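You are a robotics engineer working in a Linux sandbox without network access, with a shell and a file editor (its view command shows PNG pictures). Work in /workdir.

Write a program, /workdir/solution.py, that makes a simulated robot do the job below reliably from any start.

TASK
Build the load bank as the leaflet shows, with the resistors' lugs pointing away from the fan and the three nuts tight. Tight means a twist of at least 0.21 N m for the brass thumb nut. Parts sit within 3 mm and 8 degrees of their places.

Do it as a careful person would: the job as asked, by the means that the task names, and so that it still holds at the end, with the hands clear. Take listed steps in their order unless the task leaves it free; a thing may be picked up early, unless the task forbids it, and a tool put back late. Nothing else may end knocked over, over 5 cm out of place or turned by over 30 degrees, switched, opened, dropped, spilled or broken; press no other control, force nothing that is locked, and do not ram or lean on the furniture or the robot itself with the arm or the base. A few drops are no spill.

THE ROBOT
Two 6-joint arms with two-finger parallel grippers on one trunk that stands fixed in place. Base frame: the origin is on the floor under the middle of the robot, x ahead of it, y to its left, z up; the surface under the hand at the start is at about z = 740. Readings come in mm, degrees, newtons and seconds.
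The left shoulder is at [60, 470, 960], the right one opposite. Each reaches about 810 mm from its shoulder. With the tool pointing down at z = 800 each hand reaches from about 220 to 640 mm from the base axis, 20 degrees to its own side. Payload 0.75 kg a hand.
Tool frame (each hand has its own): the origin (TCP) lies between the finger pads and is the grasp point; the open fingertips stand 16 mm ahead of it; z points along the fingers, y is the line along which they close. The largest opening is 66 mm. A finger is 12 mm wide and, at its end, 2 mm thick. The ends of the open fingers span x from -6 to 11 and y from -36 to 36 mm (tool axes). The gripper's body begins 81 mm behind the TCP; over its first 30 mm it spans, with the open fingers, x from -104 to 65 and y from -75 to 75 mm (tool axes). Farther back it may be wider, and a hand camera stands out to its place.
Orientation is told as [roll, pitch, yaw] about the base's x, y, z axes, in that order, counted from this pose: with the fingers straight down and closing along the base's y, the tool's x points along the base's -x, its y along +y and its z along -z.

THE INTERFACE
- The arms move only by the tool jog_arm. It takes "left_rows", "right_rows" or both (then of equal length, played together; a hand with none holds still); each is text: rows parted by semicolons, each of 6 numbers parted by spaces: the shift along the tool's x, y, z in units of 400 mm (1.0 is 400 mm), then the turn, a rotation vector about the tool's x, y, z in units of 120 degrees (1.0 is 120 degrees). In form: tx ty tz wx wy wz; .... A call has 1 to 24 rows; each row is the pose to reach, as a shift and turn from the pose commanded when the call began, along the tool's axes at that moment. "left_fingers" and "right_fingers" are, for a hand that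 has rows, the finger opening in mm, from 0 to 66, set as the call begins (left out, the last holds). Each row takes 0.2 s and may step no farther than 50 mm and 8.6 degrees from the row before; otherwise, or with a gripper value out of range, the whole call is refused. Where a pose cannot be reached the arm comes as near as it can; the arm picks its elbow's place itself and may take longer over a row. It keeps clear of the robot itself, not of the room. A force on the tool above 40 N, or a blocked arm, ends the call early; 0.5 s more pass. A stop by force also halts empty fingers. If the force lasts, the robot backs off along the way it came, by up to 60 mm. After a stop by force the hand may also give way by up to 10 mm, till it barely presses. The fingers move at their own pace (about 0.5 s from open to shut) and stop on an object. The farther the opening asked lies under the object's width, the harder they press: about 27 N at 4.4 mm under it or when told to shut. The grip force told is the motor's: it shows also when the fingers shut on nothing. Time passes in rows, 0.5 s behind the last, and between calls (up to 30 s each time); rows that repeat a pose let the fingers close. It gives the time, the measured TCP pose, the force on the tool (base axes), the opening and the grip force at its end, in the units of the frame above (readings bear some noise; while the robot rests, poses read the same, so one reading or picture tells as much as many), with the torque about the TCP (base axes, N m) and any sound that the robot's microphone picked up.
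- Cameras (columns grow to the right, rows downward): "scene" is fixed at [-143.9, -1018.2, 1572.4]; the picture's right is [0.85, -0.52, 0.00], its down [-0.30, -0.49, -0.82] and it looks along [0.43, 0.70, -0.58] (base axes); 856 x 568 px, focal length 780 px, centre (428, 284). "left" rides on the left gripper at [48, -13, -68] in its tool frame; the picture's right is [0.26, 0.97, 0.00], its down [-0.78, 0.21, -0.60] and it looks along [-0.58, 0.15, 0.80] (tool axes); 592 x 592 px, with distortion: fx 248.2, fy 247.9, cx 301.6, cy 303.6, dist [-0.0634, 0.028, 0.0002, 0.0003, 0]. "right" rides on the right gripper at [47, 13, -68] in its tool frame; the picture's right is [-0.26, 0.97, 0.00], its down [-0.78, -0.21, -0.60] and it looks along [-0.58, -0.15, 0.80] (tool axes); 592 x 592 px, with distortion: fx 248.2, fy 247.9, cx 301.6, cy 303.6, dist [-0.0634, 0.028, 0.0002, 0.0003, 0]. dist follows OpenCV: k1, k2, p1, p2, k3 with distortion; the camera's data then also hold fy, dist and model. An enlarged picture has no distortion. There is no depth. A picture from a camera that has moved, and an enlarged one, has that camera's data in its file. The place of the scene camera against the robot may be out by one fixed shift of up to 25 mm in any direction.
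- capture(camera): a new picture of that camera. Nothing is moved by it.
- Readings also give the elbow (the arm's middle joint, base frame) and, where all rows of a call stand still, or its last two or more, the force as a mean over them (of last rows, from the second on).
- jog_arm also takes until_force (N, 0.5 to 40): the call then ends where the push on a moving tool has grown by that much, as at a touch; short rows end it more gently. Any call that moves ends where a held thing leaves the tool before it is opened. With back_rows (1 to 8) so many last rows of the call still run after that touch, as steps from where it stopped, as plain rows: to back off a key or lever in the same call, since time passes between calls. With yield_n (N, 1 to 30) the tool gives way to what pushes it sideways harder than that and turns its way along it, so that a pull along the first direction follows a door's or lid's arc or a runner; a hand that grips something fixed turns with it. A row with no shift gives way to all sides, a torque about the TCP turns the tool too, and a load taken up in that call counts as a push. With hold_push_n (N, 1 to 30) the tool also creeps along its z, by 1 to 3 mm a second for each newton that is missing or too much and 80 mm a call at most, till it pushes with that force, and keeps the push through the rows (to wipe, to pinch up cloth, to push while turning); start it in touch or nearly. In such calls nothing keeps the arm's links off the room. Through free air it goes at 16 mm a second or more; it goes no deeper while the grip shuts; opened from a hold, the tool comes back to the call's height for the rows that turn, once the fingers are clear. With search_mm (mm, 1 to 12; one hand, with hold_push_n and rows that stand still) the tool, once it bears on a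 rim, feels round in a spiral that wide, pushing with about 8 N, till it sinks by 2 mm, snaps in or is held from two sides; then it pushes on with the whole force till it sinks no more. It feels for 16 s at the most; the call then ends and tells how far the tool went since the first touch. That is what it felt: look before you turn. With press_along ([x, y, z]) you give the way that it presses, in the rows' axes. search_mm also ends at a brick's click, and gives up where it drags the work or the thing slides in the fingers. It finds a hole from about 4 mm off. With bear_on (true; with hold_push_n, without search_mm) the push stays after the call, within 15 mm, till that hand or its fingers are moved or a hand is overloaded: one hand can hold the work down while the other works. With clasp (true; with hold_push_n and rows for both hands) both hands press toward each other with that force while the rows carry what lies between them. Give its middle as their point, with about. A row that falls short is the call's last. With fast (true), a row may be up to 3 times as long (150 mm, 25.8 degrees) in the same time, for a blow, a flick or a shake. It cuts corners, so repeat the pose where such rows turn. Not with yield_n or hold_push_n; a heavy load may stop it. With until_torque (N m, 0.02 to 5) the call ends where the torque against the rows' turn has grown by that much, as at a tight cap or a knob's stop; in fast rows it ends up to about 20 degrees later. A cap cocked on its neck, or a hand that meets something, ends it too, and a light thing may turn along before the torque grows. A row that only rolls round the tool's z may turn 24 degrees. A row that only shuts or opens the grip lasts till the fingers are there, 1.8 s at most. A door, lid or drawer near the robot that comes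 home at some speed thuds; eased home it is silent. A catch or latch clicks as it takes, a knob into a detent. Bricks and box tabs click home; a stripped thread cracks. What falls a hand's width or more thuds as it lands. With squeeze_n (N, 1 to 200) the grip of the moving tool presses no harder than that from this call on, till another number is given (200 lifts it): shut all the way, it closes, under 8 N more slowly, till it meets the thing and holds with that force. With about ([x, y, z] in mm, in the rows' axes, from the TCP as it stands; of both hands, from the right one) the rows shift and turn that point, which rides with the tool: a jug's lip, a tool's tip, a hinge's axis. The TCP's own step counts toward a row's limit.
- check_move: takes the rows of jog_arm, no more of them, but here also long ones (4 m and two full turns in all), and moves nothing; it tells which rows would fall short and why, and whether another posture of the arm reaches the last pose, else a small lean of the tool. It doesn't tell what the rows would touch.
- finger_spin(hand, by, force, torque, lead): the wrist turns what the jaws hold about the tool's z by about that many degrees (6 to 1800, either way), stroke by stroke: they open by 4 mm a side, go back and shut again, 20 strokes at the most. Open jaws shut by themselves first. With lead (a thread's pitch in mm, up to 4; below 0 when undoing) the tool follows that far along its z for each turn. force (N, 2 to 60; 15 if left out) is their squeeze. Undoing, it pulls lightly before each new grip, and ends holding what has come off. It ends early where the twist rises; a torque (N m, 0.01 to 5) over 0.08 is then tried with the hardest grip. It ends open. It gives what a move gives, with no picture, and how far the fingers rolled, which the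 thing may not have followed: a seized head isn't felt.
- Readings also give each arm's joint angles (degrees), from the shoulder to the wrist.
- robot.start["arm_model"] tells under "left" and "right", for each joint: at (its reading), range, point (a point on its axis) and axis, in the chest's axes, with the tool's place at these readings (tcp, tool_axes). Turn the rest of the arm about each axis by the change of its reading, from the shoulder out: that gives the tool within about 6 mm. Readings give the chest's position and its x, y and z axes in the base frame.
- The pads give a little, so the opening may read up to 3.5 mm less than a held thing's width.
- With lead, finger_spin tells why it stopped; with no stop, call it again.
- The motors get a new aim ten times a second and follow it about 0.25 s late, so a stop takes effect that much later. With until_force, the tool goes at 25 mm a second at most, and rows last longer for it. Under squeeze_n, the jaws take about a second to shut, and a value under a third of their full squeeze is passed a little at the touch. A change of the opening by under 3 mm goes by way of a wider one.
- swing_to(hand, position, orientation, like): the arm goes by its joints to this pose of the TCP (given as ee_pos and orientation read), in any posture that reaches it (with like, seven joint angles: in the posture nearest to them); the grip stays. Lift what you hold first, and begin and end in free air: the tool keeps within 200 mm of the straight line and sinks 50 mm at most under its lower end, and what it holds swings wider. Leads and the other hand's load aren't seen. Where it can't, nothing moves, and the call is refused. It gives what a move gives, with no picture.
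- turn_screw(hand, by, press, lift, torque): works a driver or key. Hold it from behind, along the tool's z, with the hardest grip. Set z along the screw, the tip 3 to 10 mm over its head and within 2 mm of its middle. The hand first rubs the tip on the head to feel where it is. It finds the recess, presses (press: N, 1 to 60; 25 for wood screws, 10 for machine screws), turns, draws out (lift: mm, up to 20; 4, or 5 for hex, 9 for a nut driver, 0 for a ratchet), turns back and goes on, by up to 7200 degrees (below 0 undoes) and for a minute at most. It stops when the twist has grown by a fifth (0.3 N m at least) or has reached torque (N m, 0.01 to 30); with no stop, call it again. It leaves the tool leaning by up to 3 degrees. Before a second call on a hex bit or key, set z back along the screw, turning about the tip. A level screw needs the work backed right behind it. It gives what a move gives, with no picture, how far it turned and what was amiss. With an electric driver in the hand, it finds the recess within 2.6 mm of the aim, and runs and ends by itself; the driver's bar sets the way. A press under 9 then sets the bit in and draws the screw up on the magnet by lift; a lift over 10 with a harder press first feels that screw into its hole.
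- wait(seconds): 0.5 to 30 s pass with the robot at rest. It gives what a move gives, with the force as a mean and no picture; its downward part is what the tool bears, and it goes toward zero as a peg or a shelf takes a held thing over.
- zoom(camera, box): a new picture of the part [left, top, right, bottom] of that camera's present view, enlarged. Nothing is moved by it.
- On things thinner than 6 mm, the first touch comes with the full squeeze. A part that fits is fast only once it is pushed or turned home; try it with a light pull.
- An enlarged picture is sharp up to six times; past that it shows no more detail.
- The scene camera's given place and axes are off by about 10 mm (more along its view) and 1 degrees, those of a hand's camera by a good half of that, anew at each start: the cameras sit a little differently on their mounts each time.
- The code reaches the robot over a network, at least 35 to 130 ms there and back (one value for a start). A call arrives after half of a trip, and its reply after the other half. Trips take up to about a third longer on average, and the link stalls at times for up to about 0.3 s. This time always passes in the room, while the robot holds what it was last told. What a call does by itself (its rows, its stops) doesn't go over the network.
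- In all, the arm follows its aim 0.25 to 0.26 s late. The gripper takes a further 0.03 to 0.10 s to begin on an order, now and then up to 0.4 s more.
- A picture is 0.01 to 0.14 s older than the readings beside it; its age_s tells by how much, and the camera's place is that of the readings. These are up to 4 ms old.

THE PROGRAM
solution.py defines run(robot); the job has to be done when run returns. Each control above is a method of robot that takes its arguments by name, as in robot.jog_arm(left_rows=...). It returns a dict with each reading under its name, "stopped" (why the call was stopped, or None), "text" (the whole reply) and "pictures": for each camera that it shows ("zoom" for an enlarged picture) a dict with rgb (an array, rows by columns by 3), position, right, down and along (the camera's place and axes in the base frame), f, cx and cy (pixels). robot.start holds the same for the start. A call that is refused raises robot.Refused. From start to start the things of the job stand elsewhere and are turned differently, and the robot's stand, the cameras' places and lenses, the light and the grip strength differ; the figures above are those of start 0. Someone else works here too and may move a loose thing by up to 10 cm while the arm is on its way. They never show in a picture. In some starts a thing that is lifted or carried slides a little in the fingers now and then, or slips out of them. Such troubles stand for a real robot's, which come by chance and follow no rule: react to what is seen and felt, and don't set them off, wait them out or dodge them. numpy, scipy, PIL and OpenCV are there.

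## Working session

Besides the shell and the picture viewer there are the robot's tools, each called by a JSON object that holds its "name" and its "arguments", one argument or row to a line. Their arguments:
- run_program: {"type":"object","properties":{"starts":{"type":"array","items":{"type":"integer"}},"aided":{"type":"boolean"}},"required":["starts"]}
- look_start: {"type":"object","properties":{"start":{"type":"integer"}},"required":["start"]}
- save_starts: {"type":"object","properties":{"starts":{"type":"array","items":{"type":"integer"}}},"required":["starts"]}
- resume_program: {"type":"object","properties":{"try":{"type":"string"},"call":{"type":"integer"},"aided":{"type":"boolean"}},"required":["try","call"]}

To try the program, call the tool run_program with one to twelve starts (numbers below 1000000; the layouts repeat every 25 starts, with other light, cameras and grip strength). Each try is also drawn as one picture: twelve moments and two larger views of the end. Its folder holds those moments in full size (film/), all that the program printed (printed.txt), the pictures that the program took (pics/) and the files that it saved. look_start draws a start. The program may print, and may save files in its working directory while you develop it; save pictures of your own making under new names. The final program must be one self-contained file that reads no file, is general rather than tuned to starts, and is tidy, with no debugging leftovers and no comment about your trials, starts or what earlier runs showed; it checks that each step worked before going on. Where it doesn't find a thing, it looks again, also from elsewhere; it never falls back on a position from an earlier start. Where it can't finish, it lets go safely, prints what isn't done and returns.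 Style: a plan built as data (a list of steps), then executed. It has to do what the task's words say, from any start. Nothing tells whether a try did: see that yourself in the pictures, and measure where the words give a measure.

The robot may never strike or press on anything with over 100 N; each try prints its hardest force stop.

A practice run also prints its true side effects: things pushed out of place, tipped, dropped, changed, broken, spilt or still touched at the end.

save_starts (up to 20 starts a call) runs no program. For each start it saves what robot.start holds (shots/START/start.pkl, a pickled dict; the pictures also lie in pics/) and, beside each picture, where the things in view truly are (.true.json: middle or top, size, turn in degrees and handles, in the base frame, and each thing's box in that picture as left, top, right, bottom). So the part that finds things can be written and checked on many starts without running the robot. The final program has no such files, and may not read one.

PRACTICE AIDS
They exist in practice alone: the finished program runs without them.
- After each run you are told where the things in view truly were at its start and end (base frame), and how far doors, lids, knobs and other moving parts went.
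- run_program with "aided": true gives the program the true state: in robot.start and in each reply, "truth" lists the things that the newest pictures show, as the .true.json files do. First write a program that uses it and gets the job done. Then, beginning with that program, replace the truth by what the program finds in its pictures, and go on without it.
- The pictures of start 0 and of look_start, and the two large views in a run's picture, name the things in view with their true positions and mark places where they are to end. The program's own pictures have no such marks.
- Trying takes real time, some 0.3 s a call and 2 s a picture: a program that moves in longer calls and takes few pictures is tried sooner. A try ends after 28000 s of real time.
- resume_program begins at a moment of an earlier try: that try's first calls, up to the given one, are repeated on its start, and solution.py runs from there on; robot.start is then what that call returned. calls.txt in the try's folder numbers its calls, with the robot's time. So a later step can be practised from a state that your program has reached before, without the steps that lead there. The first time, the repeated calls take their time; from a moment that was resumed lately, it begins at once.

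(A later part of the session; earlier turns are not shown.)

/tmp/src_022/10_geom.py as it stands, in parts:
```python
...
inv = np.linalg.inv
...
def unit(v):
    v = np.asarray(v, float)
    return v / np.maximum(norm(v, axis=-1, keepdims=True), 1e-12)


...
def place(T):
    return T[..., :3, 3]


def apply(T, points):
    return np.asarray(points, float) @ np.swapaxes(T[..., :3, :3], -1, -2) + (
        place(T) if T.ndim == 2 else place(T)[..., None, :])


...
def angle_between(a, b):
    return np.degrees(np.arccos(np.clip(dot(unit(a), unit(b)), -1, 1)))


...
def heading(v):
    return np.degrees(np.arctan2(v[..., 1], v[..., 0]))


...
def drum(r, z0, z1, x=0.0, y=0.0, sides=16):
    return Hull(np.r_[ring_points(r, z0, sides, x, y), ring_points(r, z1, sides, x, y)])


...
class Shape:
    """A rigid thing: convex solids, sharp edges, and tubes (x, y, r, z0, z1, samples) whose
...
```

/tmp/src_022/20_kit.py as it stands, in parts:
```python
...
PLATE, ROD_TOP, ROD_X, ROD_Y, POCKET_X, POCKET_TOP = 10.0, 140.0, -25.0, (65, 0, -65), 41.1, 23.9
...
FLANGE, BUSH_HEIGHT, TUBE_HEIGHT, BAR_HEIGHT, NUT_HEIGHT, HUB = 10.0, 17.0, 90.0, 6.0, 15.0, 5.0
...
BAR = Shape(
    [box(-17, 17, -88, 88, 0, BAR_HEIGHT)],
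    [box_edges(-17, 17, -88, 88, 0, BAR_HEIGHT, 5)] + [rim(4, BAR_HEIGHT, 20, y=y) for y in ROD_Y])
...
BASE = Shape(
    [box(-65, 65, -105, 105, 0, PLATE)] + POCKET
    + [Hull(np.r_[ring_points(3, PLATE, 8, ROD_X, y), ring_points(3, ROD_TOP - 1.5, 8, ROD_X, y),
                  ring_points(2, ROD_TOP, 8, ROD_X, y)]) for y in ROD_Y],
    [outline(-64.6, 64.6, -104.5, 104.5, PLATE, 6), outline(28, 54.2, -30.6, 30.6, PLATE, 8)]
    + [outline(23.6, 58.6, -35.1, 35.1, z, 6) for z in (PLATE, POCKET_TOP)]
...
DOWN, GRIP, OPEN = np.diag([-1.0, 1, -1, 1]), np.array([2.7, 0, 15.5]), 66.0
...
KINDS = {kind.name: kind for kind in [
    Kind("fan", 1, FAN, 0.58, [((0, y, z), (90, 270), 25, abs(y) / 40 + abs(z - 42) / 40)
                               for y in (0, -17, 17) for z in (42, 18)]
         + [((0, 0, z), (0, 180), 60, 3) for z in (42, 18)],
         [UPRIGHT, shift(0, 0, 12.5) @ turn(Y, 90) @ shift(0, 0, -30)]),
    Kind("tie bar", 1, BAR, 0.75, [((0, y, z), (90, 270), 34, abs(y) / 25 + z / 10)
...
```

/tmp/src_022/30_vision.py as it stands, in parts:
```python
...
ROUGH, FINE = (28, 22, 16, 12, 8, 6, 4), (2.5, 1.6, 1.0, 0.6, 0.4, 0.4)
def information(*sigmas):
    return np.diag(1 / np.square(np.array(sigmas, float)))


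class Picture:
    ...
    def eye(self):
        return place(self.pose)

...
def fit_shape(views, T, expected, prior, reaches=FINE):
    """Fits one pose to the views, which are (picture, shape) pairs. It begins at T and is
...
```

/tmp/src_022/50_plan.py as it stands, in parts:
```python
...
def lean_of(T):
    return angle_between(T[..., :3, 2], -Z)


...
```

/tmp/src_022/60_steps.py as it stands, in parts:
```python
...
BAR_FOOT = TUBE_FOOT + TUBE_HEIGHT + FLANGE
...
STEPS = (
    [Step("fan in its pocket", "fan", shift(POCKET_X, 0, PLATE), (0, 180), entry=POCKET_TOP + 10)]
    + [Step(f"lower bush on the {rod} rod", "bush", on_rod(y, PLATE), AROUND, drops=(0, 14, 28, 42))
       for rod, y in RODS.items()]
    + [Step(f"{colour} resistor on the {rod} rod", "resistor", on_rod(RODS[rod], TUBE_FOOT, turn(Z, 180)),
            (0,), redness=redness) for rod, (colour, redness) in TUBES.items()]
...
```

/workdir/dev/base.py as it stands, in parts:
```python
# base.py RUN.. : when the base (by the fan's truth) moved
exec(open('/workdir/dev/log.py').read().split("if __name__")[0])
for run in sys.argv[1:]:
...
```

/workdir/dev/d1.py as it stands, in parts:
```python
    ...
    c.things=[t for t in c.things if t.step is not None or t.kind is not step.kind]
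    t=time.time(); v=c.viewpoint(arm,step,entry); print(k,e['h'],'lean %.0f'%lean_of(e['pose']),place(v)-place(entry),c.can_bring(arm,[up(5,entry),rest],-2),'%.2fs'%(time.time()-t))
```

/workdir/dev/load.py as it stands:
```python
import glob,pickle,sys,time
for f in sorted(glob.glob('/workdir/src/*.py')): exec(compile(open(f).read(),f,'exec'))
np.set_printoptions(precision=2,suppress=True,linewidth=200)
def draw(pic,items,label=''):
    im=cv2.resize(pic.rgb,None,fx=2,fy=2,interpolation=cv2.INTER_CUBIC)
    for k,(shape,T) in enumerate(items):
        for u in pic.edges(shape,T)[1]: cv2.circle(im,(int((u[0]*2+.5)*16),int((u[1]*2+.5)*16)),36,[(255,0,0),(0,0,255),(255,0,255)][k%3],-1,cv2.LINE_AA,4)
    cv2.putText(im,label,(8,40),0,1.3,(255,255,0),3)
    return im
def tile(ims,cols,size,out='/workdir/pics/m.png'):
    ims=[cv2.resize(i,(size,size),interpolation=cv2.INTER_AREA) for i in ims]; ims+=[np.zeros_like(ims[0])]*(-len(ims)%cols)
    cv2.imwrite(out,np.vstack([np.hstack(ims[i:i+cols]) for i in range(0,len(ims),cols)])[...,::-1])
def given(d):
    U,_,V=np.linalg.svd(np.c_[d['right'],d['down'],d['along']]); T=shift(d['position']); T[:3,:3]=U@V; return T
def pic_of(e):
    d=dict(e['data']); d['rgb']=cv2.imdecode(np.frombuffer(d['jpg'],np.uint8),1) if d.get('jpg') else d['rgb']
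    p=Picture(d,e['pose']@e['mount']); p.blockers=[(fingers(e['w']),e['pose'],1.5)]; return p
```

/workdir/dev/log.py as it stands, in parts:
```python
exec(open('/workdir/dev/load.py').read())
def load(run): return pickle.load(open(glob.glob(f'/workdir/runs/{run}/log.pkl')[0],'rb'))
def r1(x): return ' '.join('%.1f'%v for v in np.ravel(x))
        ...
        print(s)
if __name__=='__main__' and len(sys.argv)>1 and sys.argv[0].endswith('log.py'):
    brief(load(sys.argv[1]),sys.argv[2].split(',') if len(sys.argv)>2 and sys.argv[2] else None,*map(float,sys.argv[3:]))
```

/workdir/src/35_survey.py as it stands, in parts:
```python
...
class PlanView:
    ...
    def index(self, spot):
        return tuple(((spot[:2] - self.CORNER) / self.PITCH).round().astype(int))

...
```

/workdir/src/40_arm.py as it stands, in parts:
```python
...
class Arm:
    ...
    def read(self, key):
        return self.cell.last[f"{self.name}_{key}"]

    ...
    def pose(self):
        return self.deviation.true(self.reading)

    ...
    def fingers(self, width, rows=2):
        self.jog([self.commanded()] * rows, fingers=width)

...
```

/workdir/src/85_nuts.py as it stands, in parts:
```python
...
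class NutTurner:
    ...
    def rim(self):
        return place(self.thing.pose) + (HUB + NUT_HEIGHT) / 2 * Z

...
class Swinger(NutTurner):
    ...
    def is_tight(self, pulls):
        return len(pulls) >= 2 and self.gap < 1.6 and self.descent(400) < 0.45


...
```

```bash
cd /workdir && for s in 31 34 37; do echo == $s; python3 dev/log.py 022_start$s "leg,shut,hold,lined up,plunge,blocked,stirred,led in,descend,inspect,event" | awk '/^## tie/{f=1} /^## nut/{f=0} f' | cut -c1-130 | head -48; done
```

```text
== 31
## tie bar over the rods
942 786 l leg tie bar c6.5 [-74. 335.   0.][52. 52.] seat
958 802 l shut w33.3 f32.2
961 804 l hold q0.92 0.0 0.1 -0.4 0.1 -0.0 -0.1
967 810 l hold q0.94 0.1 -0.1 0.0 0.1 0.1 0.0
976 816 l lined up -0.2 0.0 2.3 0.6 0.3 0.3 F[ 8. -8. -2.]
978 816 l hold q0.93 0.0 -0.0 0.0 0.0 0.0 -0.0
980 817 l plunge 0.2 -0.4 -6.6 0.2 0.3 -0.1 F[-20.  18.   5.]
981 817 l blocked sunk=0.26
983 820 l stirred sunk=-0.66
984 820 l blocked sunk=-0.66
986 822 l stirred sunk=-0.49
988 822 l hold q0.95 -1.0 -0.0 -0.7 0.1 -1.2 -0.0
989 822 l led in beside=3.99 depth=-1.73 turned=1.02
996 825 l hold q0.95 0.0 -0.0 0.0 -0.0 0.0 0.0
1002 830 l lined up 0.2 -0.0 1.0 0.1 0.3 -0.4 F[0. 0. 5.]
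1004 830 l hold q0.95 0.0 0.0 -0.0 -0.0 0.0 0.0
1006 831 l plunge 0.3 0.4 -15.5 0.8 0.6 0.0 F[-17.  15.   2.]
1008 831 l hold q0.98 -0.4 -0.1 -0.3 0.0 -0.5 0.0
1009 831 l led in beside=0.67 depth=10.0 turned=1.06
1011 833 l descend 0.6 0.4 4.1 0.1 -0.6 -0.1 F[ 25. -21.  -3.]
1013 833 l hold q1.00 15.9 0.3 10.0 -0.2 12.2 -0.1
1020 838 l inspect quality=1.0 count=101.72 miss=[ 0.72 -0.23  0.15]
== 34
## tie bar over the rods
797 719 l leg tie bar c5.9 [ 74. 250.  12.][52. 52.] seat
815 738 l shut w33.5 f26.3
818 740 l hold q0.93 1.4 -0.5 0.4 0.2 0.2 0.6
824 744 l hold q0.95 21.5 -0.5 11.4 0.2 16.6 0.3
835 755 l lined up 0.0 0.4 0.9 -0.4 1.0 -0.1 F[-2.  2. -2.]
837 755 l hold q0.97 -0.5 0.0 1.1 -0.1 -0.0 0.1
843 756 l hold q0.94 0.6 -0.0 -1.9 0.1 -0.0 -0.3
849 760 l lined up -0.3 0.0 0.8 -0.1 0.6 0.0 F[ 5. -4. -2.]
851 760 l hold q0.97 -1.1 -0.0 2.6 0.0 -0.0 -0.1
857 761 l hold q0.94 0.7 0.0 -1.9 0.0 -0.0 -0.1
861 764 l lined up 0.3 -0.2 0.6 -0.2 -0.5 -0.2 F[-2.  1.  3.]
863 764 l hold q0.93 0.1 0.0 -0.1 -0.0 0.0 0.2
865 765 l plunge 0.7 -0.5 -6.8 0.2 0.2 0.0 F[-19.  17.   7.]
866 765 l blocked sunk=1.27
868 768 l stirred sunk=0.46
869 768 l blocked sunk=0.46
871 770 l stirred sunk=0.53
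873 770 l hold q0.97 -0.9 -0.0 1.5 -0.1 -0.1 0.1
874 770 l led in beside=6.63 depth=0.25 turned=1.02
881 773 l hold q0.96 -0.8 -0.0 1.4 0.2 -0.1 -0.5
896 784 l lined up -0.1 0.0 1.9 0.4 0.5 0.1 F[ 5. -3. -3.]
898 784 l hold q0.76 1.3 0.0 -3.0 -0.2 -0.0 0.5
904 786 l hold q0.97 -0.6 0.0 1.5 0.0 0.0 -0.1
921 798 l lined up -0.8 0.5 -0.2 0.5 0.0 -0.2 F[-11.   9.  -3.]
923 798 l hold q0.94 0.2 -0.1 -1.1 0.1 -0.1 -0.3
925 799 l plunge 0.1 -0.1 -7.7 0.4 0.2 -0.1 F[-20.  17.   6.]
926 799 l blocked sunk=3.83
928 802 l stirred sunk=2.96
929 802 l blocked sunk=2.96
931 804 l stirred sunk=3.14
933 804 l hold q0.97 -0.7 0.1 0.7 -0.1 -0.1 0.2
934 804 l led in beside=3.17 depth=2.79 turned=0.93
941 807 l hold q0.96 -0.0 0.1 0.0 -0.0 -0.0 -0.0
946 811 l lined up -0.5 0.0 1.0 -0.1 -0.8 -0.1 F[ 2. -2. -3.]
948 811 l hold q0.97 0.1 -0.1 -0.1 -0.0 0.0 0.1
950 812 l plunge 0.4 -0.2 -7.9 0.4 0.2 -0.0 F[-18.  16.   6.]
951 812 l blocked sunk=2.29
953 814 l stirred sunk=1.46
954 814 l blocked sunk=1.46
956 817 l stirred sunk=1.02
958 817 l hold q0.97 -0.5 0.0 -0.4 -0.1 -0.2 0.2
959 817 l led in beside=4.81 depth=0.38 turned=1.18
966 824 l hold q0.62 -14.5 -0.2 -2.7 -0.1 -8.6 0.6
970 829 l descend -2.2 0.3 -2.7 0.3 0.4 -0.2 F[-11.   3.   7.]
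972 830 l descend -2.4 -0.0 -2.0 0.4 0.4 -0.3 F[-10.   1.   7.]
974 831 l descend -1.1 0.9 -2.8 0.3 0.3 0.0 F[-12.   1.   6.]
977 834 l leg tie bar c4.6 [-76. 336.   1.][22. 23.][-150.   50.    0.]
== 37
## tie bar over the rods
768 596 l leg tie bar c2.2 [ 75. 250.  12.][37. 38.] seat
784 611 l shut w33.4 f30.1
787 613 l hold q0.98 -0.9 0.0 0.8 -1.2 0.1 -1.0
793 617 l hold q0.96 -0.0 0.0 0.1 -0.0 -0.0 0.0
798 622 l lined up -0.3 -0.2 0.2 0.2 -0.2 -0.1 F[ 3. -3. -2.]
800 622 l hold q0.98 0.0 -0.0 -0.0 0.1 -0.0 0.0
802 623 l plunge 0.8 0.2 -5.8 0.3 0.2 0.1 F[-14.  17.   4.]
803 623 l blocked sunk=0.68
805 625 l stirred sunk=0.75
806 625 l blocked sunk=0.75
808 627 l stirred sunk=0.81
810 627 l hold q1.00 -0.0 -0.0 -0.0 0.2 -0.1 -0.1
811 627 l led in beside=3.66 depth=0.8 turned=0.73
818 631 l hold q0.96 0.1 -0.0 0.0 -0.2 0.3 -0.1
824 637 l lined up -0.1 -0.0 -0.3 0.4 0.1 0.0 F[ 1. -2. -2.]
826 637 l hold q0.96 -0.0 0.0 0.0 0.1 -0.0 0.1
828 638 l plunge 0.1 1.0 -14.2 0.9 0.7 0.2 F[-18.  21.  -2.]
830 638 l hold q1.00 0.2 -0.0 0.0 0.1 -0.2 0.1
831 638 l led in beside=1.09 depth=9.71 turned=1.59
833 640 l descend 0.8 -0.3 3.4 -0.2 -0.2 -0.1 F[ 21. -24.  -2.]
835 640 l hold q1.00 -0.2 0.0 -0.1 0.1 0.1 0.1
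842 643 l inspect quality=0.99 count=152.0 miss=[ 0.78 -0.83  1.82]
```

```bash
cd /workdir && sed -i 's/self.gap < 1.6 and self.descent/self.gap < 2.2 and self.descent/' src/85_nuts.py && cat dev/base.py; cat > dev/f2.py <<'EOF'
exec(open('/workdir/dev/log.py').read().split("if __name__")[0])
for d in sorted(glob.glob('/workdir/runs/'+sys.argv[1])):
    run=d.split('/')[-1]; L=load(run)
    for i,e in enumerate(L):
        if e['kind']=='lined up' and e['tag'].startswith('tie'):
            p=L[i+1]; T=p['truth']; T=T['things'] if isinstance(T,dict) else T
            w=[x for x in L[:i] if x['kind']=='picture' and x['truth']][-2]; W=w['truth']; W=W['things'] if isinstance(W,dict) else W
            bar=[t for t in T if 'tie' in t['name']]; base=[t for t in list(T)+list(W) if 'base' in t['name']]
            nxt=next(x for x in L[i+1:] if x['kind'] in('led in','lined up','leg','step'))
            blocked=any(x['kind']=='blocked' for x in L[i:L.index(nxt)]) if False else None
            if bar and base:
                b,s=bar[0],base[0]; k=[k for k in b if k in('centre','middle')][0]
                print(run,i,e['h'][0],'lean %.0f'%lean_of(e['pose']),'head %.0f'%heading(e['pose'][:3,2]),np.array(b[k])-s[k]+(25,0,-76),[ (kk,b[kk]-s[kk]) for kk in b if 'turn' in kk or 'yaw' in kk],nxt['kind'],'%.1f'%nxt.get('depth',np.nan))
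EOF
python3 dev/f2.py '022_*'
```

```text
# base.py RUN.. : when the base (by the fan's truth) moved
exec(open('/workdir/dev/log.py').read().split("if __name__")[0])
for run in sys.argv[1:]:
    L=load(run); last=None; out=[]
    for i,e in enumerate(L):
        for t in e.get('truth') or []:
            if 'load bank base' in t['name']:
                v=np.r_[t['centre'][:2],t['yaw']]
                if last is not None and np.abs(v-last).max()>0.6: out.append('%d(%s) %s'%(i,e['tag'][:3]+e['tag'].split()[-2][0],r1(v-last)))
                if last is None or np.abs(v-last).max()>0.6: last=v
    print(run,out)
022_start26 776 l lean 51 head -91 [1. 0. 0.] [('yaw', 0.0)] led in 7.5
022_start27 754 l lean 31 head -90 [0. 0. 3.] [('yaw', 0.0)] led in 7.9
022_start28 786 l lean 30 head -91 [0. 0. 3.] [('yaw', 0.0)] led in 8.1
022_start29 873 r lean 1 head -139 [0. 0. 3.] [('yaw', 0.0)] led in 5.8
022_start30 817 l lean 51 head -90 [-1.  1.  2.] [('yaw', 0.0)] led in 7.8
022_start31 976 l lean 52 head -90 [ 0. -5.  3.] [('yaw', 0.0)] led in -1.7
022_start31 1002 l lean 51 head -90 [ 0. -2.  2.] [('yaw', 0.0)] led in 10.0
022_start33 872 l lean 58 head -90 [-1.  3. -2.] [('yaw', 0.0)] led in 13.6
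022_start34 835 l lean 69 head -90 [ 1.  3. 24.] [('yaw', 1.0)] lined up nan
022_start34 849 l lean 69 head -90 [ 1. -1. 22.] [('yaw', 0.0)] lined up nan
022_start34 861 l lean 69 head -90 [ 2. -2. 21.] [('yaw', 0.0)] led in 0.3
022_start34 896 l lean 68 head -90 [ 0.  1. 22.] [('yaw', 0.0)] lined up nan
022_start34 921 l lean 68 head -90 [ 1. -3. 21.] [('yaw', 0.0)] led in 2.8
022_start34 946 l lean 68 head -89 [ 1. -5. 21.] [('yaw', 0.0)] led in 0.4
022_start34 1037 r lean 21 head 79 [0. 0. 3.] [('yaw', 180.0)] led in 6.5
022_start35 856 l lean 37 head -90 [0. 0. 4.] [('yaw', 0.0)] led in 7.5
022_start36 971 l lean 46 head -90 [0. 0. 2.] [('yaw', 0.0)] led in 6.4
022_start37 798 l lean 37 head -88 [ 1. -2.  3.] [('yaw', 0.0)] led in 0.8
022_start37 824 l lean 37 head -89 [0. 0. 2.] [('yaw', 0.0)] led in 9.7
```

```bash
cd /workdir && cat dev/see.py; python3 dev/log.py 022_start31 "register,hold,picture,lined up" 802 832 | cut -c1-120; python3 dev/log.py 022_start34 "register,hold,picture,lined up" 738 765 | cut -c1-120
```

```text
# see.py RUN idx... : the picture at or before each log index, with the fit of that entry
exec(open('/workdir/dev/log.py').read().split("if __name__")[0])
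L=load(sys.argv[1]); ims=[]
for i in map(int,sys.argv[2:]):
    e=L[i]; j=max(k for k in range(i+1) if L[k]['kind']=='picture'); p=pic_of(L[j])
    items=[(KIT,e['fit'])] if e['kind']=='register' else [(KINDS[e['name']].shape,e['fit'])] if e.get('name') and e.get('fit') is not None else []
    ims.append(draw(p,items,'%d %s'%(i,e['kind'])))
tile(ims,min(4,len(ims)),450 if len(ims)>2 else 600)
## tie bar over the rods
960 804 l picture -75.6 404.7 57.0 F[ 12.  -4. -11.] w33.3
961 804 l hold q0.92 0.0 0.1 -0.4 0.1 -0.0 -0.1
964 810 l picture -26.2 69.9 163.7 F[-22.  19.   0.] w33.3
965 810 l register q0.78 n72 0.9 -1.9 0.6 0.1 0.1 0.1
966 810 l picture -27.2 71.7 163.1 F[-22.  19.   0.] w33.3
967 810 l hold q0.94 0.1 -0.1 0.0 0.1 0.1 0.0
968 810 l register q0.82 n24 -0.1 -4.0 0.0 0.1 0.0 -0.0
976 816 l lined up -0.2 0.0 2.3 0.6 0.3 0.3 F[ 8. -8. -2.]
977 816 l picture -25.3 68.2 160.5 F[ 8. -8. -2.] w33.3
978 816 l hold q0.93 0.0 -0.0 0.0 0.0 0.0 -0.0
987 822 l picture -23.0 65.1 154.1 F[ 9. -9.  7.] w33.3
988 822 l hold q0.95 -1.0 -0.0 -0.7 0.1 -1.2 -0.0
993 825 l picture -34.0 58.7 182.5 F[ 26. -23.  -1.] w33.3
994 825 l register q0.72 n82 0.6 3.3 -0.3 0.1 -0.0 -0.2
995 825 l picture -34.5 55.4 182.8 F[ 26. -23.  -1.] w33.3
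996 825 l hold q0.95 0.0 -0.0 0.0 -0.0 0.0 0.0
997 825 l register q0.75 n38 -0.1 0.3 0.5 -0.3 0.0 0.1
1002 830 l lined up 0.2 -0.0 1.0 0.1 0.3 -0.4 F[0. 0. 5.]
1003 830 l picture -24.9 68.0 159.4 F[0. 0. 5.] w33.3
1004 830 l hold q0.95 0.0 0.0 -0.0 -0.0 0.0 0.0
1007 831 l picture -24.5 68.5 143.9 F[-17.  15.   2.] w33.3
1008 831 l hold q0.98 -0.4 -0.1 -0.3 0.0 -0.5 0.0
## tie bar over the rods
817 740 l picture 73.7 317.9 69.7 F[18. -4. -9.] w33.5
818 740 l hold q0.93 1.4 -0.5 0.4 0.2 0.2 0.6
821 744 l picture -23.7 70.3 168.9 F[-21.  22.  -0.] w33.5
822 744 l register q0.78 n55 -0.1 -1.6 1.1 0.3 0.1 -0.2
823 744 l picture -23.6 71.9 167.8 F[-21.  22.  -0.] w33.5
824 744 l hold q0.95 21.5 -0.5 11.4 0.2 16.6 0.3
825 744 l register q0.61 n25 -0.3 -0.4 0.0 0.0 -0.0 -0.2
835 755 l lined up 0.0 0.4 0.9 -0.4 1.0 -0.1 F[-2.  2. -2.]
836 755 l picture -24.9 73.4 164.5 F[-2.  2. -2.] w33.5
837 755 l hold q0.97 -0.5 0.0 1.1 -0.1 -0.0 0.1
840 756 l picture -24.6 74.2 176.4 F[ 16. -14.  -6.] w33.5
841 756 l register q0.69 n50 0.1 -2.6 -1.2 0.1 -0.2 -0.0
842 756 l picture -24.8 76.8 177.7 F[ 16. -14.  -6.] w33.5
843 756 l hold q0.94 0.6 -0.0 -1.9 0.1 -0.0 -0.3
844 756 l register q0.76 n57 0.2 -1.0 0.1 -0.1 -0.0 -0.2
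849 760 l lined up -0.3 0.0 0.8 -0.1 0.6 0.0 F[ 5. -4. -2.]
850 760 l picture -25.2 72.3 164.3 F[ 5. -4. -2.] w33.5
851 760 l hold q0.97 -1.1 -0.0 2.6 0.0 -0.0 -0.1
854 761 l picture -24.1 75.1 176.8 F[ 20. -18.  -6.] w33.5
855 761 l register q0.70 n50 -0.1 -0.5 -0.6 0.1 -0.1 0.2
856 761 l picture -23.9 75.6 177.5 F[ 20. -18.  -6.] w33.5
857 761 l hold q0.94 0.7 0.0 -1.9 0.0 -0.0 -0.1
858 761 l register q0.74 n52 0.0 -0.4 0.2 -0.0 0.0 -0.0
861 764 l lined up 0.3 -0.2 0.6 -0.2 -0.5 -0.2 F[-2.  1.  3.]
862 764 l picture -23.3 73.0 164.0 F[-2.  1.  3.] w33.5
863 764 l hold q0.93 0.1 0.0 -0.1 -0.0 0.0 0.2
```

```bash
cd /workdir && cat > dev/f3.py <<'EOF'
exec(open('/workdir/dev/log.py').read().split("if __name__")[0])
ims=[]
for a in sys.argv[1:]:
    run,i=a.split(':'); L=load(run); i=int(i); e=L[i]; j=max(k for k in range(i+1) if L[k]['kind']=='picture'); p=pic_of(L[j])
    items=[(BASE,e['fit'])] if e['kind']=='register' else [(KINDS[e['name']].shape,e['fit'])]
    ims.append(draw(p,items,'%s %d %s'%(run[-2:],i,e['kind'])))
tile(ims,2 if len(ims)<5 else 3,800 if len(ims)<5 else 600)
EOF
python3 dev/f3.py 022_start31:965 022_start31:968 022_start34:824 022_start34:863
```

```text
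(no output)
```

View /workdir/pics/m.png

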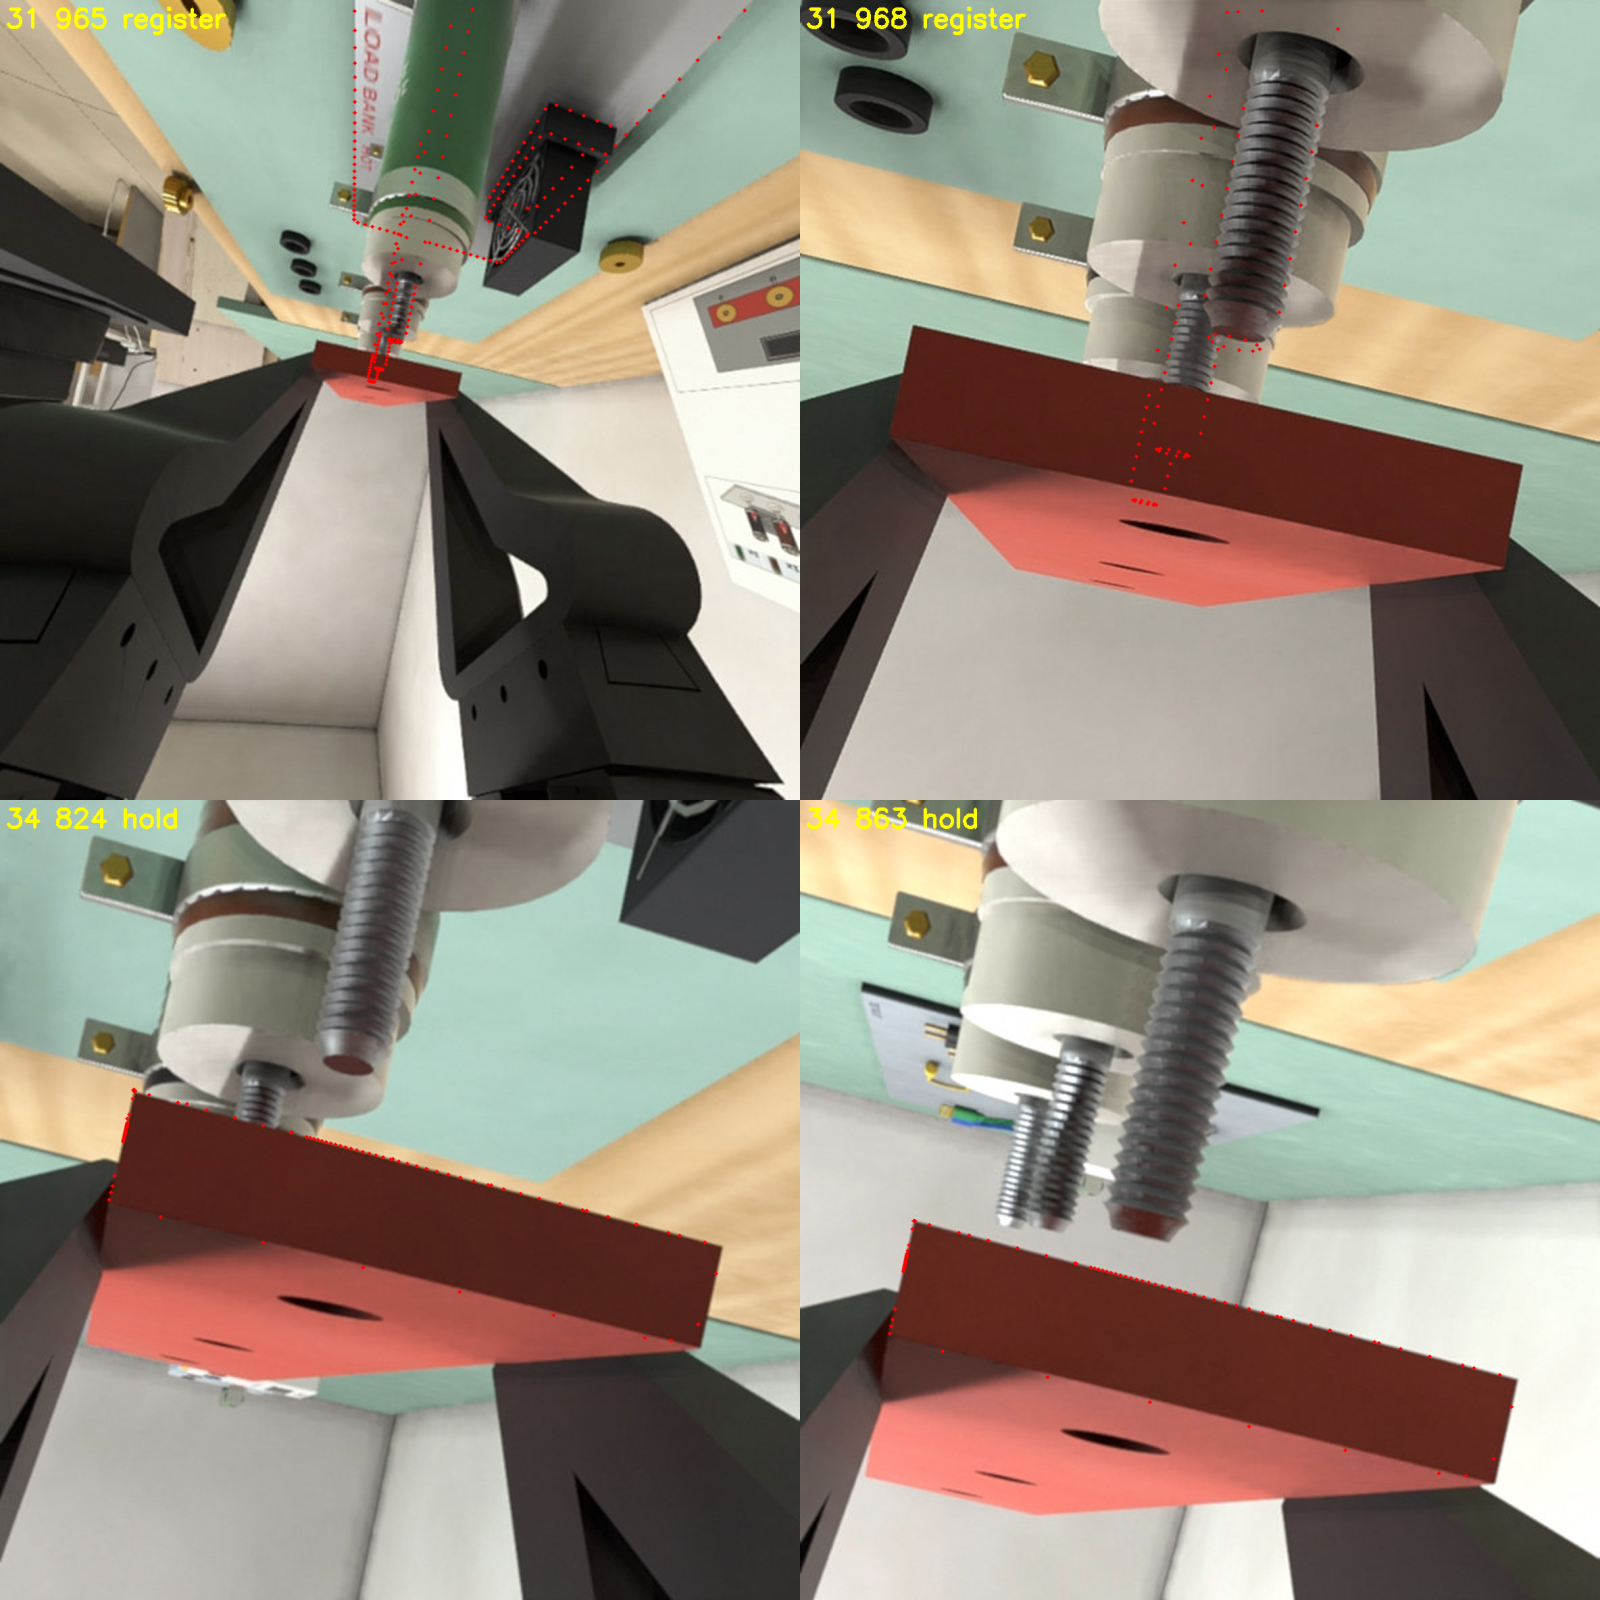

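```bash
cd /workdir && cat src/50_plan.py; cat dev/a19.py
```

```text
# ======================================================================================
# Planning: which hand takes a part how, and whether it has to be set down on the way.
# ======================================================================================

def gap(shape, T, other, U):
    """Distance between two shapes in their poses, as far as it is under 30 mm."""
    least = 30.0
    for a, b, M in ((shape, other, inv(T) @ U), (other, shape, inv(U) @ T)):
        points = apply(M, b.points)
        points = points[np.all((points > a.low - least) & (points < a.high + least), 1)]
        if len(points):
            least = min(least, a.distance(points).min())
    return least


class Space:
    """What stands in the way of an arm, leaving out some things."""

    def __init__(self, things, without=()):
        self.solids = [(BASE, UPRIGHT), (PEGS, UPRIGHT)] + [
            (thing.shape, thing.pose) for thing in things if thing not in without]

    def around(self, shape, T, skip=0):
        middle = apply(T, shape.middle)
        return min([gap(shape, T, other, U) for other, U in self.solids[skip:]
                    if norm(apply(U, other.middle) - middle) < shape.radius + other.radius + 30] + [30])

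    def room(self, arm, T, width, q):
        """Clearance of the hand and forearm; the fingertips may come nearer to the ground."""
        hand = hand_shape(round(width), arm.camera_y)
        forearm = inv(arm.deviation.frame) @ links(arm.name, q)[3]
        ground = ROOM.distance(np.r_[apply(T, hand.corners), apply(forearm, FOREARM_SHAPE.corners)])
        return min(self.around(hand, T), self.around(FOREARM_SHAPE, forearm), 2 + 4 * ground.min())


def lean_of(T):
    return angle_between(T[..., :3, 2], -Z)


class Station:
    """A pose in which a part is taken or left, and how high the hand goes straight up from it."""

    def __init__(self, pose, rise=45.0, cost=0.0, margin=16, seat=False):
        self.pose, self.rise, self.cost, self.margin, self.seat = pose, rise, cost, margin, seat


class Leg:
    """One carry: an arm takes a thing with one of its kind's grasps and brings it to a station."""

    def __init__(self, arm, thing, grasp, station, opening, cost):
        self.arm, self.thing, self.station, self.opening, self.cost = arm, thing, station, opening, cost
        self.index, self.grasp, self.width = grasp, thing.kind.grasps[grasp], thing.kind.widths[grasp]


class Planner:
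    """Finds the cheapest chain of carries that brings a thing to one of the goal stations."""

    CARRY = 2.5

    def __init__(self, arms, things, thing, failures=()):
        self.arms, self.thing, self.kind, self.failures = list(arms), thing, thing.kind, failures
        self.space = Space(things, [thing])

    def estimate(self, stations):
        """Costs by station, arm and grasp, as far as reach and posture tell them, and a key
        for each station and grasp that is the same where the hand's way is the same."""
        poses, rises = np.array([s.pose for s in stations]), np.array([s.rise for s in stations])
        down = -np.einsum("si,gi->sg", poses[:, 2, :3], self.kind.grasps[:, :3, 2])
        skew = np.abs(np.einsum("si,gi->sg", poses[:, 2, :3], self.kind.grasps[:, :3, 1]))
        s, g = np.nonzero((down > np.cos(np.radians(68))) & (skew < 0.2) & self.kind.usable)
        tools = poses[s] @ self.kind.grasps[g]
        marks = np.c_[place(tools), 50 * tools[:, :3, 0], 50 * tools[:, :3, 2], rises[s], self.kind.widths[g]]
        _, some, key = np.unique((marks + 0.13).round() @ np.sqrt(np.arange(2, 13) ** 2 + 1),
                                 return_index=True, return_inverse=True)
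        keys = np.full(down.shape, -1)
        keys[s, g] = key
        common = (np.square(lean_of(tools) / 55) + 4 * skew[s, g] + self.kind.costs[g] / 2
                  + np.array([station.cost for station in stations])[s])
        for failed in self.failures:
            apart = norm(place(tools) - place(failed), axis=1) + 0.7 * norm(rotvec(tools @ inv(failed)), axis=1)
            common += 1.5 * np.exp(-np.square(apart / 25))
        ends = tools[some], shift(np.outer(rises[s][some], Z)) @ tools[some]
        costs = np.full((len(stations), len(self.arms), len(self.kind.grasps)), np.inf, np.float32)
        for a, arm in enumerate(self.arms):
            low, high = (strain(joint_angles(arm.name, arm.deviation.frame @ T)) for T in ends)
            costs[s, a, g] = common + np.maximum(low, high)[key]
        return costs, keys

    def surcharge(self, station, arm, g):
        """What a closer look adds to the estimate (infinite where the hand has no room), and
        how far the fingers may open there."""
        heights = np.linspace(0, station.rise, int(station.rise / 16) + 2)
        tools = shift(np.outer(heights, Z)) @ station.pose @ self.kind.grasps[g]
        qs = arm.joints(tools)
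        best = np.inf, OPEN
        for margin in sorted({station.margin, 8}, reverse=True):
            opening, room = min(OPEN, self.kind.widths[g] + margin), 30 * np.isfinite(strain(qs)).all()
            for T, q in zip(tools, qs):
                room = min(room, self.space.room(arm, T, opening, q)) if room > 2 else room
            if room > 2 and best[0] > 0.4:
                cost = 0.4 * (margin < station.margin) + 1.2 * step_up(-room, -10, -2) ** 2
                best = min(best, (cost, opening))
        return best

    def solve(self, goals, stops=(), limit=np.inf):
        """The first leg of the best chain that costs less than the limit, or None."""
        stations = [Station(self.thing.pose, self.thing.rise), *goals, *stops]
        (costs, keys), openings = self.estimate(stations), {}
        for _ in range(2500):
            total, chain = self.best_chain(costs, 1 + len(goals))
            if total >= limit:
                break
            fresh = [(s, a, g) for s, a, g in chain if (keys[s, g], a) not in openings]
            if not fresh:
                (_, a, g), (s, _, _) = chain[:2]
                return Leg(self.arms[a], self.thing, g, stations[s], openings[keys[0, g], a], total)
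            for s, a, g in fresh:
                if (keys[s, g], a) not in openings:
                    extra, openings[keys[s, g], a] = self.surcharge(stations[s], self.arms[a], g)
                    costs[:, a][keys == keys[s, g]] += extra
                    if np.isinf(extra):
                        break
        return None

    def best_chain(self, costs, first):
        """Cost and nodes (station, arm, grasp) of the best chain with up to two stops."""
        flat = costs.reshape(len(costs), -1)
        goals, stops = flat[1:first], flat[first:]
        to_go = [goals.min(0)]
        at_stop = []
        for _ in range(2 if len(stops) else 0):
            at_stop.append((stops + to_go[-1]).min(1) + self.CARRY)
            to_go.append((stops + at_stop[-1][:, None]).min(0))
        totals = flat[0] + np.array(to_go)
        level, hold = np.unravel_index(np.argmin(totals), totals.shape)
        total, nodes = totals[level, hold], [(0, hold)]
        for k in reversed(range(level)):
            stop = np.argmin(stops[:, hold] + at_stop[k])
            nodes.append((first + stop, hold))
            hold = np.argmin(stops[stop] + to_go[k])
            nodes.append((first + stop, hold))
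        nodes.append((1 + np.argmin(goals[:, hold]), hold))
        return total, [(s, *divmod(hold, costs.shape[2])) for s, hold in nodes]

    def free_spots(self, count):
        """Open places on the board, well apart, the roomiest and most central first."""
        grid = plan_grid((-150, 101), (-340, 341), 0, 15).reshape(-1, 3)
        solid = np.concatenate([apply(T, shape.points) for shape, T in self.space.solids])
        need = self.kind.shape.radius * (self.kind.name == "tie bar") + 30
        distance = np.array([(norm(solid[:, :2] - p[:2], axis=1) - 0.2 * solid[:, 2]).min() for p in grid])
        middle = place(inv(self.arms[0].deviation.frame) @ shift(360, 0, 750))
        worth = np.minimum(distance - min(need, 50), 25) - norm(grid - middle, axis=1) / 12
        spots = []
        for k in np.argsort(-worth):
            if distance[k] > 24 and all(norm(grid[k] - p) > 75 for p in spots):
                spots.append(grid[k])
        return spots[:count]

    def stops(self, rests, count):
        """Stations at which the thing can be set down to be taken anew."""
        found = []
        for spot, rest, yaw in itertools.product(self.free_spots(count), rests, range(0, 360, 30)):
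            pose = shift(spot) @ turn(Z, yaw) @ rest
            corners = apply(pose, self.kind.shape.corners)
            room = self.space.around(self.kind.shape, pose)
            if room > 10 and corners[:, 0].min() > BOARD_X[0] - 15:
                found.append(Station(pose, cost=0.3 * (1 - room / 30) + (lean_of(rest) % 180 > 1)))
        return found

    def level_rests(self, *poses):
        """The rests that need little or no turning over from one of the poses."""
        angles = [min(angle_between(rest[2, :3], T[2, :3]) for T in poses) for rest in self.kind.rests]
        return [rest for rest, angle in zip(self.kind.rests, angles) if angle <= max(30, min(angles))]

    def aside(self, avoid=()):
        """A carry that takes the thing out of the way, to a place well off some points."""
        stops = [stop for stop in self.stops(self.level_rests(self.thing.pose), 10)
                 if all(norm((place(stop.pose) - point)[:2]) > 110 for point in avoid)]
        return self.solve(stops) if stops else None

    def drop_off(self, leg):
        """A station at which the thing can be left as the leg's hand holds it, or None."""
        stops = self.stops(self.kind.rests, 6)
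        costs = self.estimate(stops)[0][:, self.arms.index(leg.arm), leg.index] if stops else []
        return next((stops[k] for k in np.argsort(costs) if np.isfinite(costs[k])
                     and self.surcharge(stops[k], leg.arm, leg.index)[0] < 1), None)

    def plan(self, goals):
        direct = self.solve(goals)
        if direct is not None and direct.cost < self.CARRY + 1:
            return direct
        limit = np.inf if direct is None else direct.cost
        level = self.level_rests(self.thing.pose, goals[0].pose)
        return (self.solve(goals, self.stops(level, 5), limit) or direct
                or self.solve(goals, self.stops(self.kind.rests, 8)))
exec(open('/workdir/dev/replay.py').read()); exec(open('/workdir/dev/truthmap.py').read())
c=Mock('008_start0'); arms=[c.arms['right'],c.arms['left']]
for st in map(int,sys.argv[1:]):
    B,things=things_from(truth_of(st)); print('start',st,B,len(things))
    for a in arms: a.deviation=Deviation(a.name,shift(B))
    for step in STEPS:
        out=''; t=time.time()
        cand=[x for x in things if x.kind is step.kind and x.step is None and (step.kind.name!='bush' or (x.pose[2,2]>0)==(step.seat[2,2]>0))]
        for n in range(4):
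            legs=[l for l in(Planner(arms,things,x).plan(step.goals()) for x in cand) if l]
            if not legs: out+=' NONE'; break
            l=min(legs,key=lambda l:l.cost); cand=[l.thing]; T=l.station.pose@l.grasp; P=l.thing.pose@l.grasp
            el=[l.arm.joints(x)[2] for x in (P,up(l.thing.rise,P),T,up(l.station.rise,T))]
            out+=' | %s c%.1f lean%.0f/%.0f el%.0f,%.0f,%.0f,%.0f %s'%(l.arm.name[0],l.cost,lean_of(P),lean_of(T),*el,'drop%.0f'%(l.station.pose-step.seat)[2,3] if l.station.seat else place(l.station.pose)[:2].round())
            l.thing.pose=l.station.pose
            if l.station.seat: l.thing.pose=step.seat; l.thing.step=step; break
        print(' ',step.title[:22].ljust(22),'%4.1fs'%(time.time()-t),out)
```

```bash
cd /workdir && sed -n 95,223p src/10_geom.py
```

```text
    return M


def angle_between(a, b):
    return np.degrees(np.arccos(np.clip(dot(unit(a), unit(b)), -1, 1)))


def swing(a, b):
    """The shortest rotation that takes direction a to direction b."""
    return turn(unit(np.cross(a, b)), angle_between(a, b))


def heading(v):
    return np.degrees(np.arctan2(v[..., 1], v[..., 0]))


def wrap(angle):
    return (angle + 180) % 360 - 180


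class Hull:
    """A convex solid, kept as its corners and its faces' planes."""

    def __init__(self, corners):
        self.corners = np.asarray(corners, float)
        self.planes = np.unique(ConvexHull(self.corners).equations.round(5), axis=0)
        self.low, self.high = self.corners.min(0), self.corners.max(0)

    def distance(self, points):
        """Distance of the points from the solid (a lower bound; negative inside)."""
        return (points @ self.planes[:, :3].T + self.planes[:, 3]).max(-1)

    def hides(self, points, eye, grow):
        """Whether the solid, grown a little, lies between each point and the eye."""
        a = points @ self.planes[:, :3].T + self.planes[:, 3] - grow
        b = self.planes[:, :3] @ eye + self.planes[:, 3] - grow
        t = a / np.where(np.abs(a - b) < 1e-9, 1e-9, a - b)
        enter = np.where(a > 0, np.where(b > 0, 2, t), 0).max(-1)
        leave = np.where((a <= 0) & (b > 0), t, 1).min(-1)
        return enter < leave


def box(x0, x1, y0, y1, z0, z1):
    return Hull(list(itertools.product((x0, x1), (y0, y1), (z0, z1))))


def ring_points(r, z, n, x=0.0, y=0.0):
    t = np.arange(n) * 2 * np.pi / n
    return np.c_[x + r * np.cos(t), y + r * np.sin(t), np.full(n, float(z))]


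def drum(r, z0, z1, x=0.0, y=0.0, sides=16):
    return Hull(np.r_[ring_points(r, z0, sides, x, y), ring_points(r, z1, sides, x, y)])


# An edge sample is a row: point (3), tangent (3), direction of the brighter side (3, or 0).

def line(a, b, n, bright=(0, 0, 0)):
    a, b = np.asarray(a, float), np.asarray(b, float)
    t = (np.arange(n) + 0.5) / n
    return np.c_[a + np.outer(t, b - a), np.tile(unit(b - a), (n, 1)), np.tile(bright, (n, 1))]


def rim(r, z, n, bright=0, x=0.0, y=0.0):
    """A circle about z; bright is -1 where its inside is the brighter side, 1 for the outside."""
    out = ring_points(1, 0, n)
    return np.c_[ring_points(r, z, n, x, y), np.cross(Z, out), bright * out]


def outline(x0, x1, y0, y1, z, spacing):
    c = np.array([(x0, y0, z), (x1, y0, z), (x1, y1, z), (x0, y1, z)], float)
    return np.concatenate([line(a, b, max(3, int(norm(b - a) / spacing)))
                           for a, b in zip(c, np.roll(c, -1, 0))])


def box_edges(x0, x1, y0, y1, z0, z1, spacing):
    posts = [line((x, y, z0), (x, y, z1), max(2, int((z1 - z0) / spacing)))
             for x in (x0, x1) for y in (y0, y1)]
    return np.concatenate(posts + [outline(x0, x1, y0, y1, z, spacing) for z in (z0, z1)])


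def moved(T, edges):
    R = T[:3, :3].T
    return np.c_[apply(T, edges[:, :3]), edges[:, 3:6] @ R, edges[:, 6:9] @ R]


class Shape:
    """A rigid thing: convex solids, sharp edges, and tubes (x, y, r, z0, z1, samples) whose
    outline depends on where they are seen from."""

    def __init__(self, hulls, edges=(), tubes=(), spacing=6.0):
        self.hulls, self.tubes = list(hulls), tubes
        self.sharp = np.concatenate(edges) if len(edges) else np.zeros((0, 9))
        self.corners = np.concatenate([h.corners for h in self.hulls])
        self.low, self.high = self.corners.min(0), self.corners.max(0)
        self.middle = (self.low + self.high) / 2
        self.radius = norm(self.corners - self.middle, axis=1).max()
        self.points = np.concatenate([self.skin(h, spacing) for h in self.hulls])

    @staticmethod
    def skin(hull, spacing):
        """The corners, and points spread over the surface."""
        axes = [np.linspace(a, b, int(np.ceil((b - a) / spacing)) + 1)
                for a, b in zip(hull.low, hull.high)]
        grid = np.stack(np.meshgrid(*axes), -1).reshape(-1, 3)
        depth = hull.distance(grid)
        return np.r_[hull.corners, grid[(depth < 0.01) & (depth > -0.6 * spacing)]]

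    def distance(self, points):
        return np.min([h.distance(points) for h in self.hulls], axis=0)

    def hides(self, points, eye, grow):
        return np.any([h.hides(points, eye, grow) for h in self.hulls], axis=0)

    def edges(self, eye):
        """The edge samples that show from the eye (in the shape's own frame)."""
        found = [self.sharp]
        for x, y, r, z0, z1, n in self.tubes:
            away = eye[:2] - (x, y)
            if norm(away) > 1.2 * r:
                for side in (-1, 1):
                    a = np.arctan2(away[1], away[0]) + side * np.arccos(r / norm(away))
                    px, py = x + r * np.cos(a), y + r * np.sin(a)
                    found.append(line((px, py, z0), (px, py, z1), n))
        edges = np.concatenate(found)
        points = edges[:, :3].copy()
        for end in (self.low[2], self.high[2]):  # the mouth of a bore shows with its end face
            points[np.abs(points[:, 2] - end) < 1.4, 2] = end
        return edges[~self.hides(points, eye, -0.25)]
```

```bash
cd /workdir && cat > dev/f4.py <<'EOF'
exec(open('/workdir/dev/log.py').read().split("if __name__")[0])
z1=BAR_FOOT
STACK=Shape(BASE.hulls+[drum(15,z1-FLANGE,z1,ROD_X,y,24) for y in ROD_Y],[BASE.sharp]+[rim(15,z,40,x=ROD_X,y=y) for y in ROD_Y for z in (z1,)],BASE.tubes+[(ROD_X,y,15,z1-9,z1-1,6) for y in ROD_Y],spacing=900)
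B2=Shape(BASE.hulls,[BASE.sharp],[(ROD_X,y,r,z0,z1,n) for y in ROD_Y for r,z0,z1,n in((3,14,118,14),(2.75,121,138,8))],spacing=900)
for d in sorted(glob.glob('/workdir/runs/'+sys.argv[1])):
    run=d.split('/')[-1]; L=load(run)
    for i,e in enumerate(L):
        if e['kind']=='lined up' and e['tag'].startswith('tie'):
            p=L[i+1]; T=p['truth']; h=L[i+2]
            ws=[k for k in range(i) if L[k]['kind']=='picture'][-2:]
            W=L[ws[0]]['truth']
            bar=[t for t in T if 'tie' in t['name']]; base=[t for t in list(T)+list(W) if 'base' in t['name']]
            if not(bar and base) or abs(bar[0]['centre'][2]-base[0]['centre'][2]-76)>10: continue
            true=np.array(bar[0]['centre'])-base[0]['centre']+(25,0,-76)
            est=apply(h['fit'],(0,0,3))-(ROD_X,0,ROD_TOP+6)
            out='%s %d flat%.0f true-est %s |'%(run[-2:],i,angle_between(e['pose'][:3,:3]@unit(GRIP-place(e['mount'])),-Z),r1(true-est))
            inhand=inv(h['pose'])@h['fit']
            for shape,n in((BASE,10),(B2,10),(STACK,7)):
                views=[]
                for k in ws:
                    pic=pic_of(L[k]); pose=L[ws[1]+2]['pose']; pic.pose=pose@p['mount']
                    pic.blockers=[(fingers(p['w']),pose,1.5),(BAR,pose@inhand,1.5)]+[(s.kind.shape,s.seat,1.5) for s in STEPS[:n]]
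                    views.append((pic,shape))
                f=fit_shape(views,np.eye(4),np.eye(4),information(3,3,3,.6,.6,.6),ROUGH[-2:]+FINE)
                e2=apply(inv(f.pose)@h['fit'],(0,0,3))-(ROD_X,0,ROD_TOP+6)
                out+=' q%.2f n%d %s |'%(f.quality,f.count,r1(true-e2))
            print(out)
EOF
python3 dev/f4.py '022_*'
```

```text
26 776 flat74 true-est 0.6 0.1 -0.4 | q0.00 n0 0.6 0.1 -0.4 | q0.00 n0 0.6 0.1 -0.4 | q0.00 n0 0.6 0.1 -0.4 |
27 754 flat9 true-est -0.2 -0.2 -0.0 | q0.91 n135 -0.2 -0.4 0.2 | q0.90 n133 -0.1 -0.4 0.2 | q0.83 n199 -0.2 -0.3 -0.1 |
28 786 flat7 true-est -0.1 -0.3 0.8 | q0.92 n134 -0.1 -0.3 0.9 | q0.90 n129 -0.1 -0.4 0.9 | q0.82 n206 -0.1 0.1 -0.1 |
29 873 flat32 true-est 0.0 -0.2 0.4 | q0.83 n203 0.1 -0.2 0.7 | q0.85 n207 0.2 -0.2 0.8 | q0.82 n278 0.1 -0.2 0.1 |
30 817 flat78 true-est -0.7 1.1 0.3 | q0.00 n0 -0.7 1.1 0.3 | q0.00 n0 -0.7 1.1 0.3 | q0.00 n0 -0.7 1.1 0.3 |
31 976 flat83 true-est -0.2 -5.1 -0.6 | q0.64 n66 0.9 -27.2 -6.8 | q0.58 n60 1.4 -25.5 -6.4 | q0.76 n228 0.0 -4.1 -0.5 |
31 1002 flat82 true-est 0.3 -2.0 -0.9 | q0.68 n108 0.2 -0.9 0.3 | q0.61 n95 -0.0 0.9 1.9 | q0.71 n289 0.7 -0.5 0.1 |
33 872 flat87 true-est -1.4 2.6 -1.0 | q0.65 n100 -1.7 2.9 -0.1 | q0.66 n100 -0.7 -2.5 -2.0 | q0.71 n261 -1.0 0.7 0.6 |
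34 1037 flat11 true-est 0.3 0.2 0.7 | q0.93 n181 0.2 0.3 1.0 | q0.92 n178 0.2 0.4 1.0 | q0.92 n280 0.4 0.3 0.5 |
35 856 flat12 true-est 0.1 -0.3 0.9 | q0.76 n98 -0.6 0.2 0.1 | q0.78 n101 -0.6 0.2 0.1 | q0.75 n173 -0.7 0.3 -0.3 |
36 971 flat21 true-est -0.4 0.1 0.4 | q0.92 n123 -0.4 -0.2 0.5 | q0.90 n122 -0.4 -0.2 0.6 | q0.83 n177 -0.6 0.3 -0.2 |
37 798 flat10 true-est 1.3 -1.8 0.8 | q0.91 n127 1.3 -2.2 0.8 | q0.89 n124 1.3 -2.2 0.9 | q0.89 n197 1.3 -1.5 0.3 |
37 824 flat10 true-est 0.1 -0.1 0.4 | q0.82 n113 0.1 0.0 0.6 | q0.80 n110 0.2 0.1 0.6 | q0.85 n189 0.4 0.2 0.4 |
```

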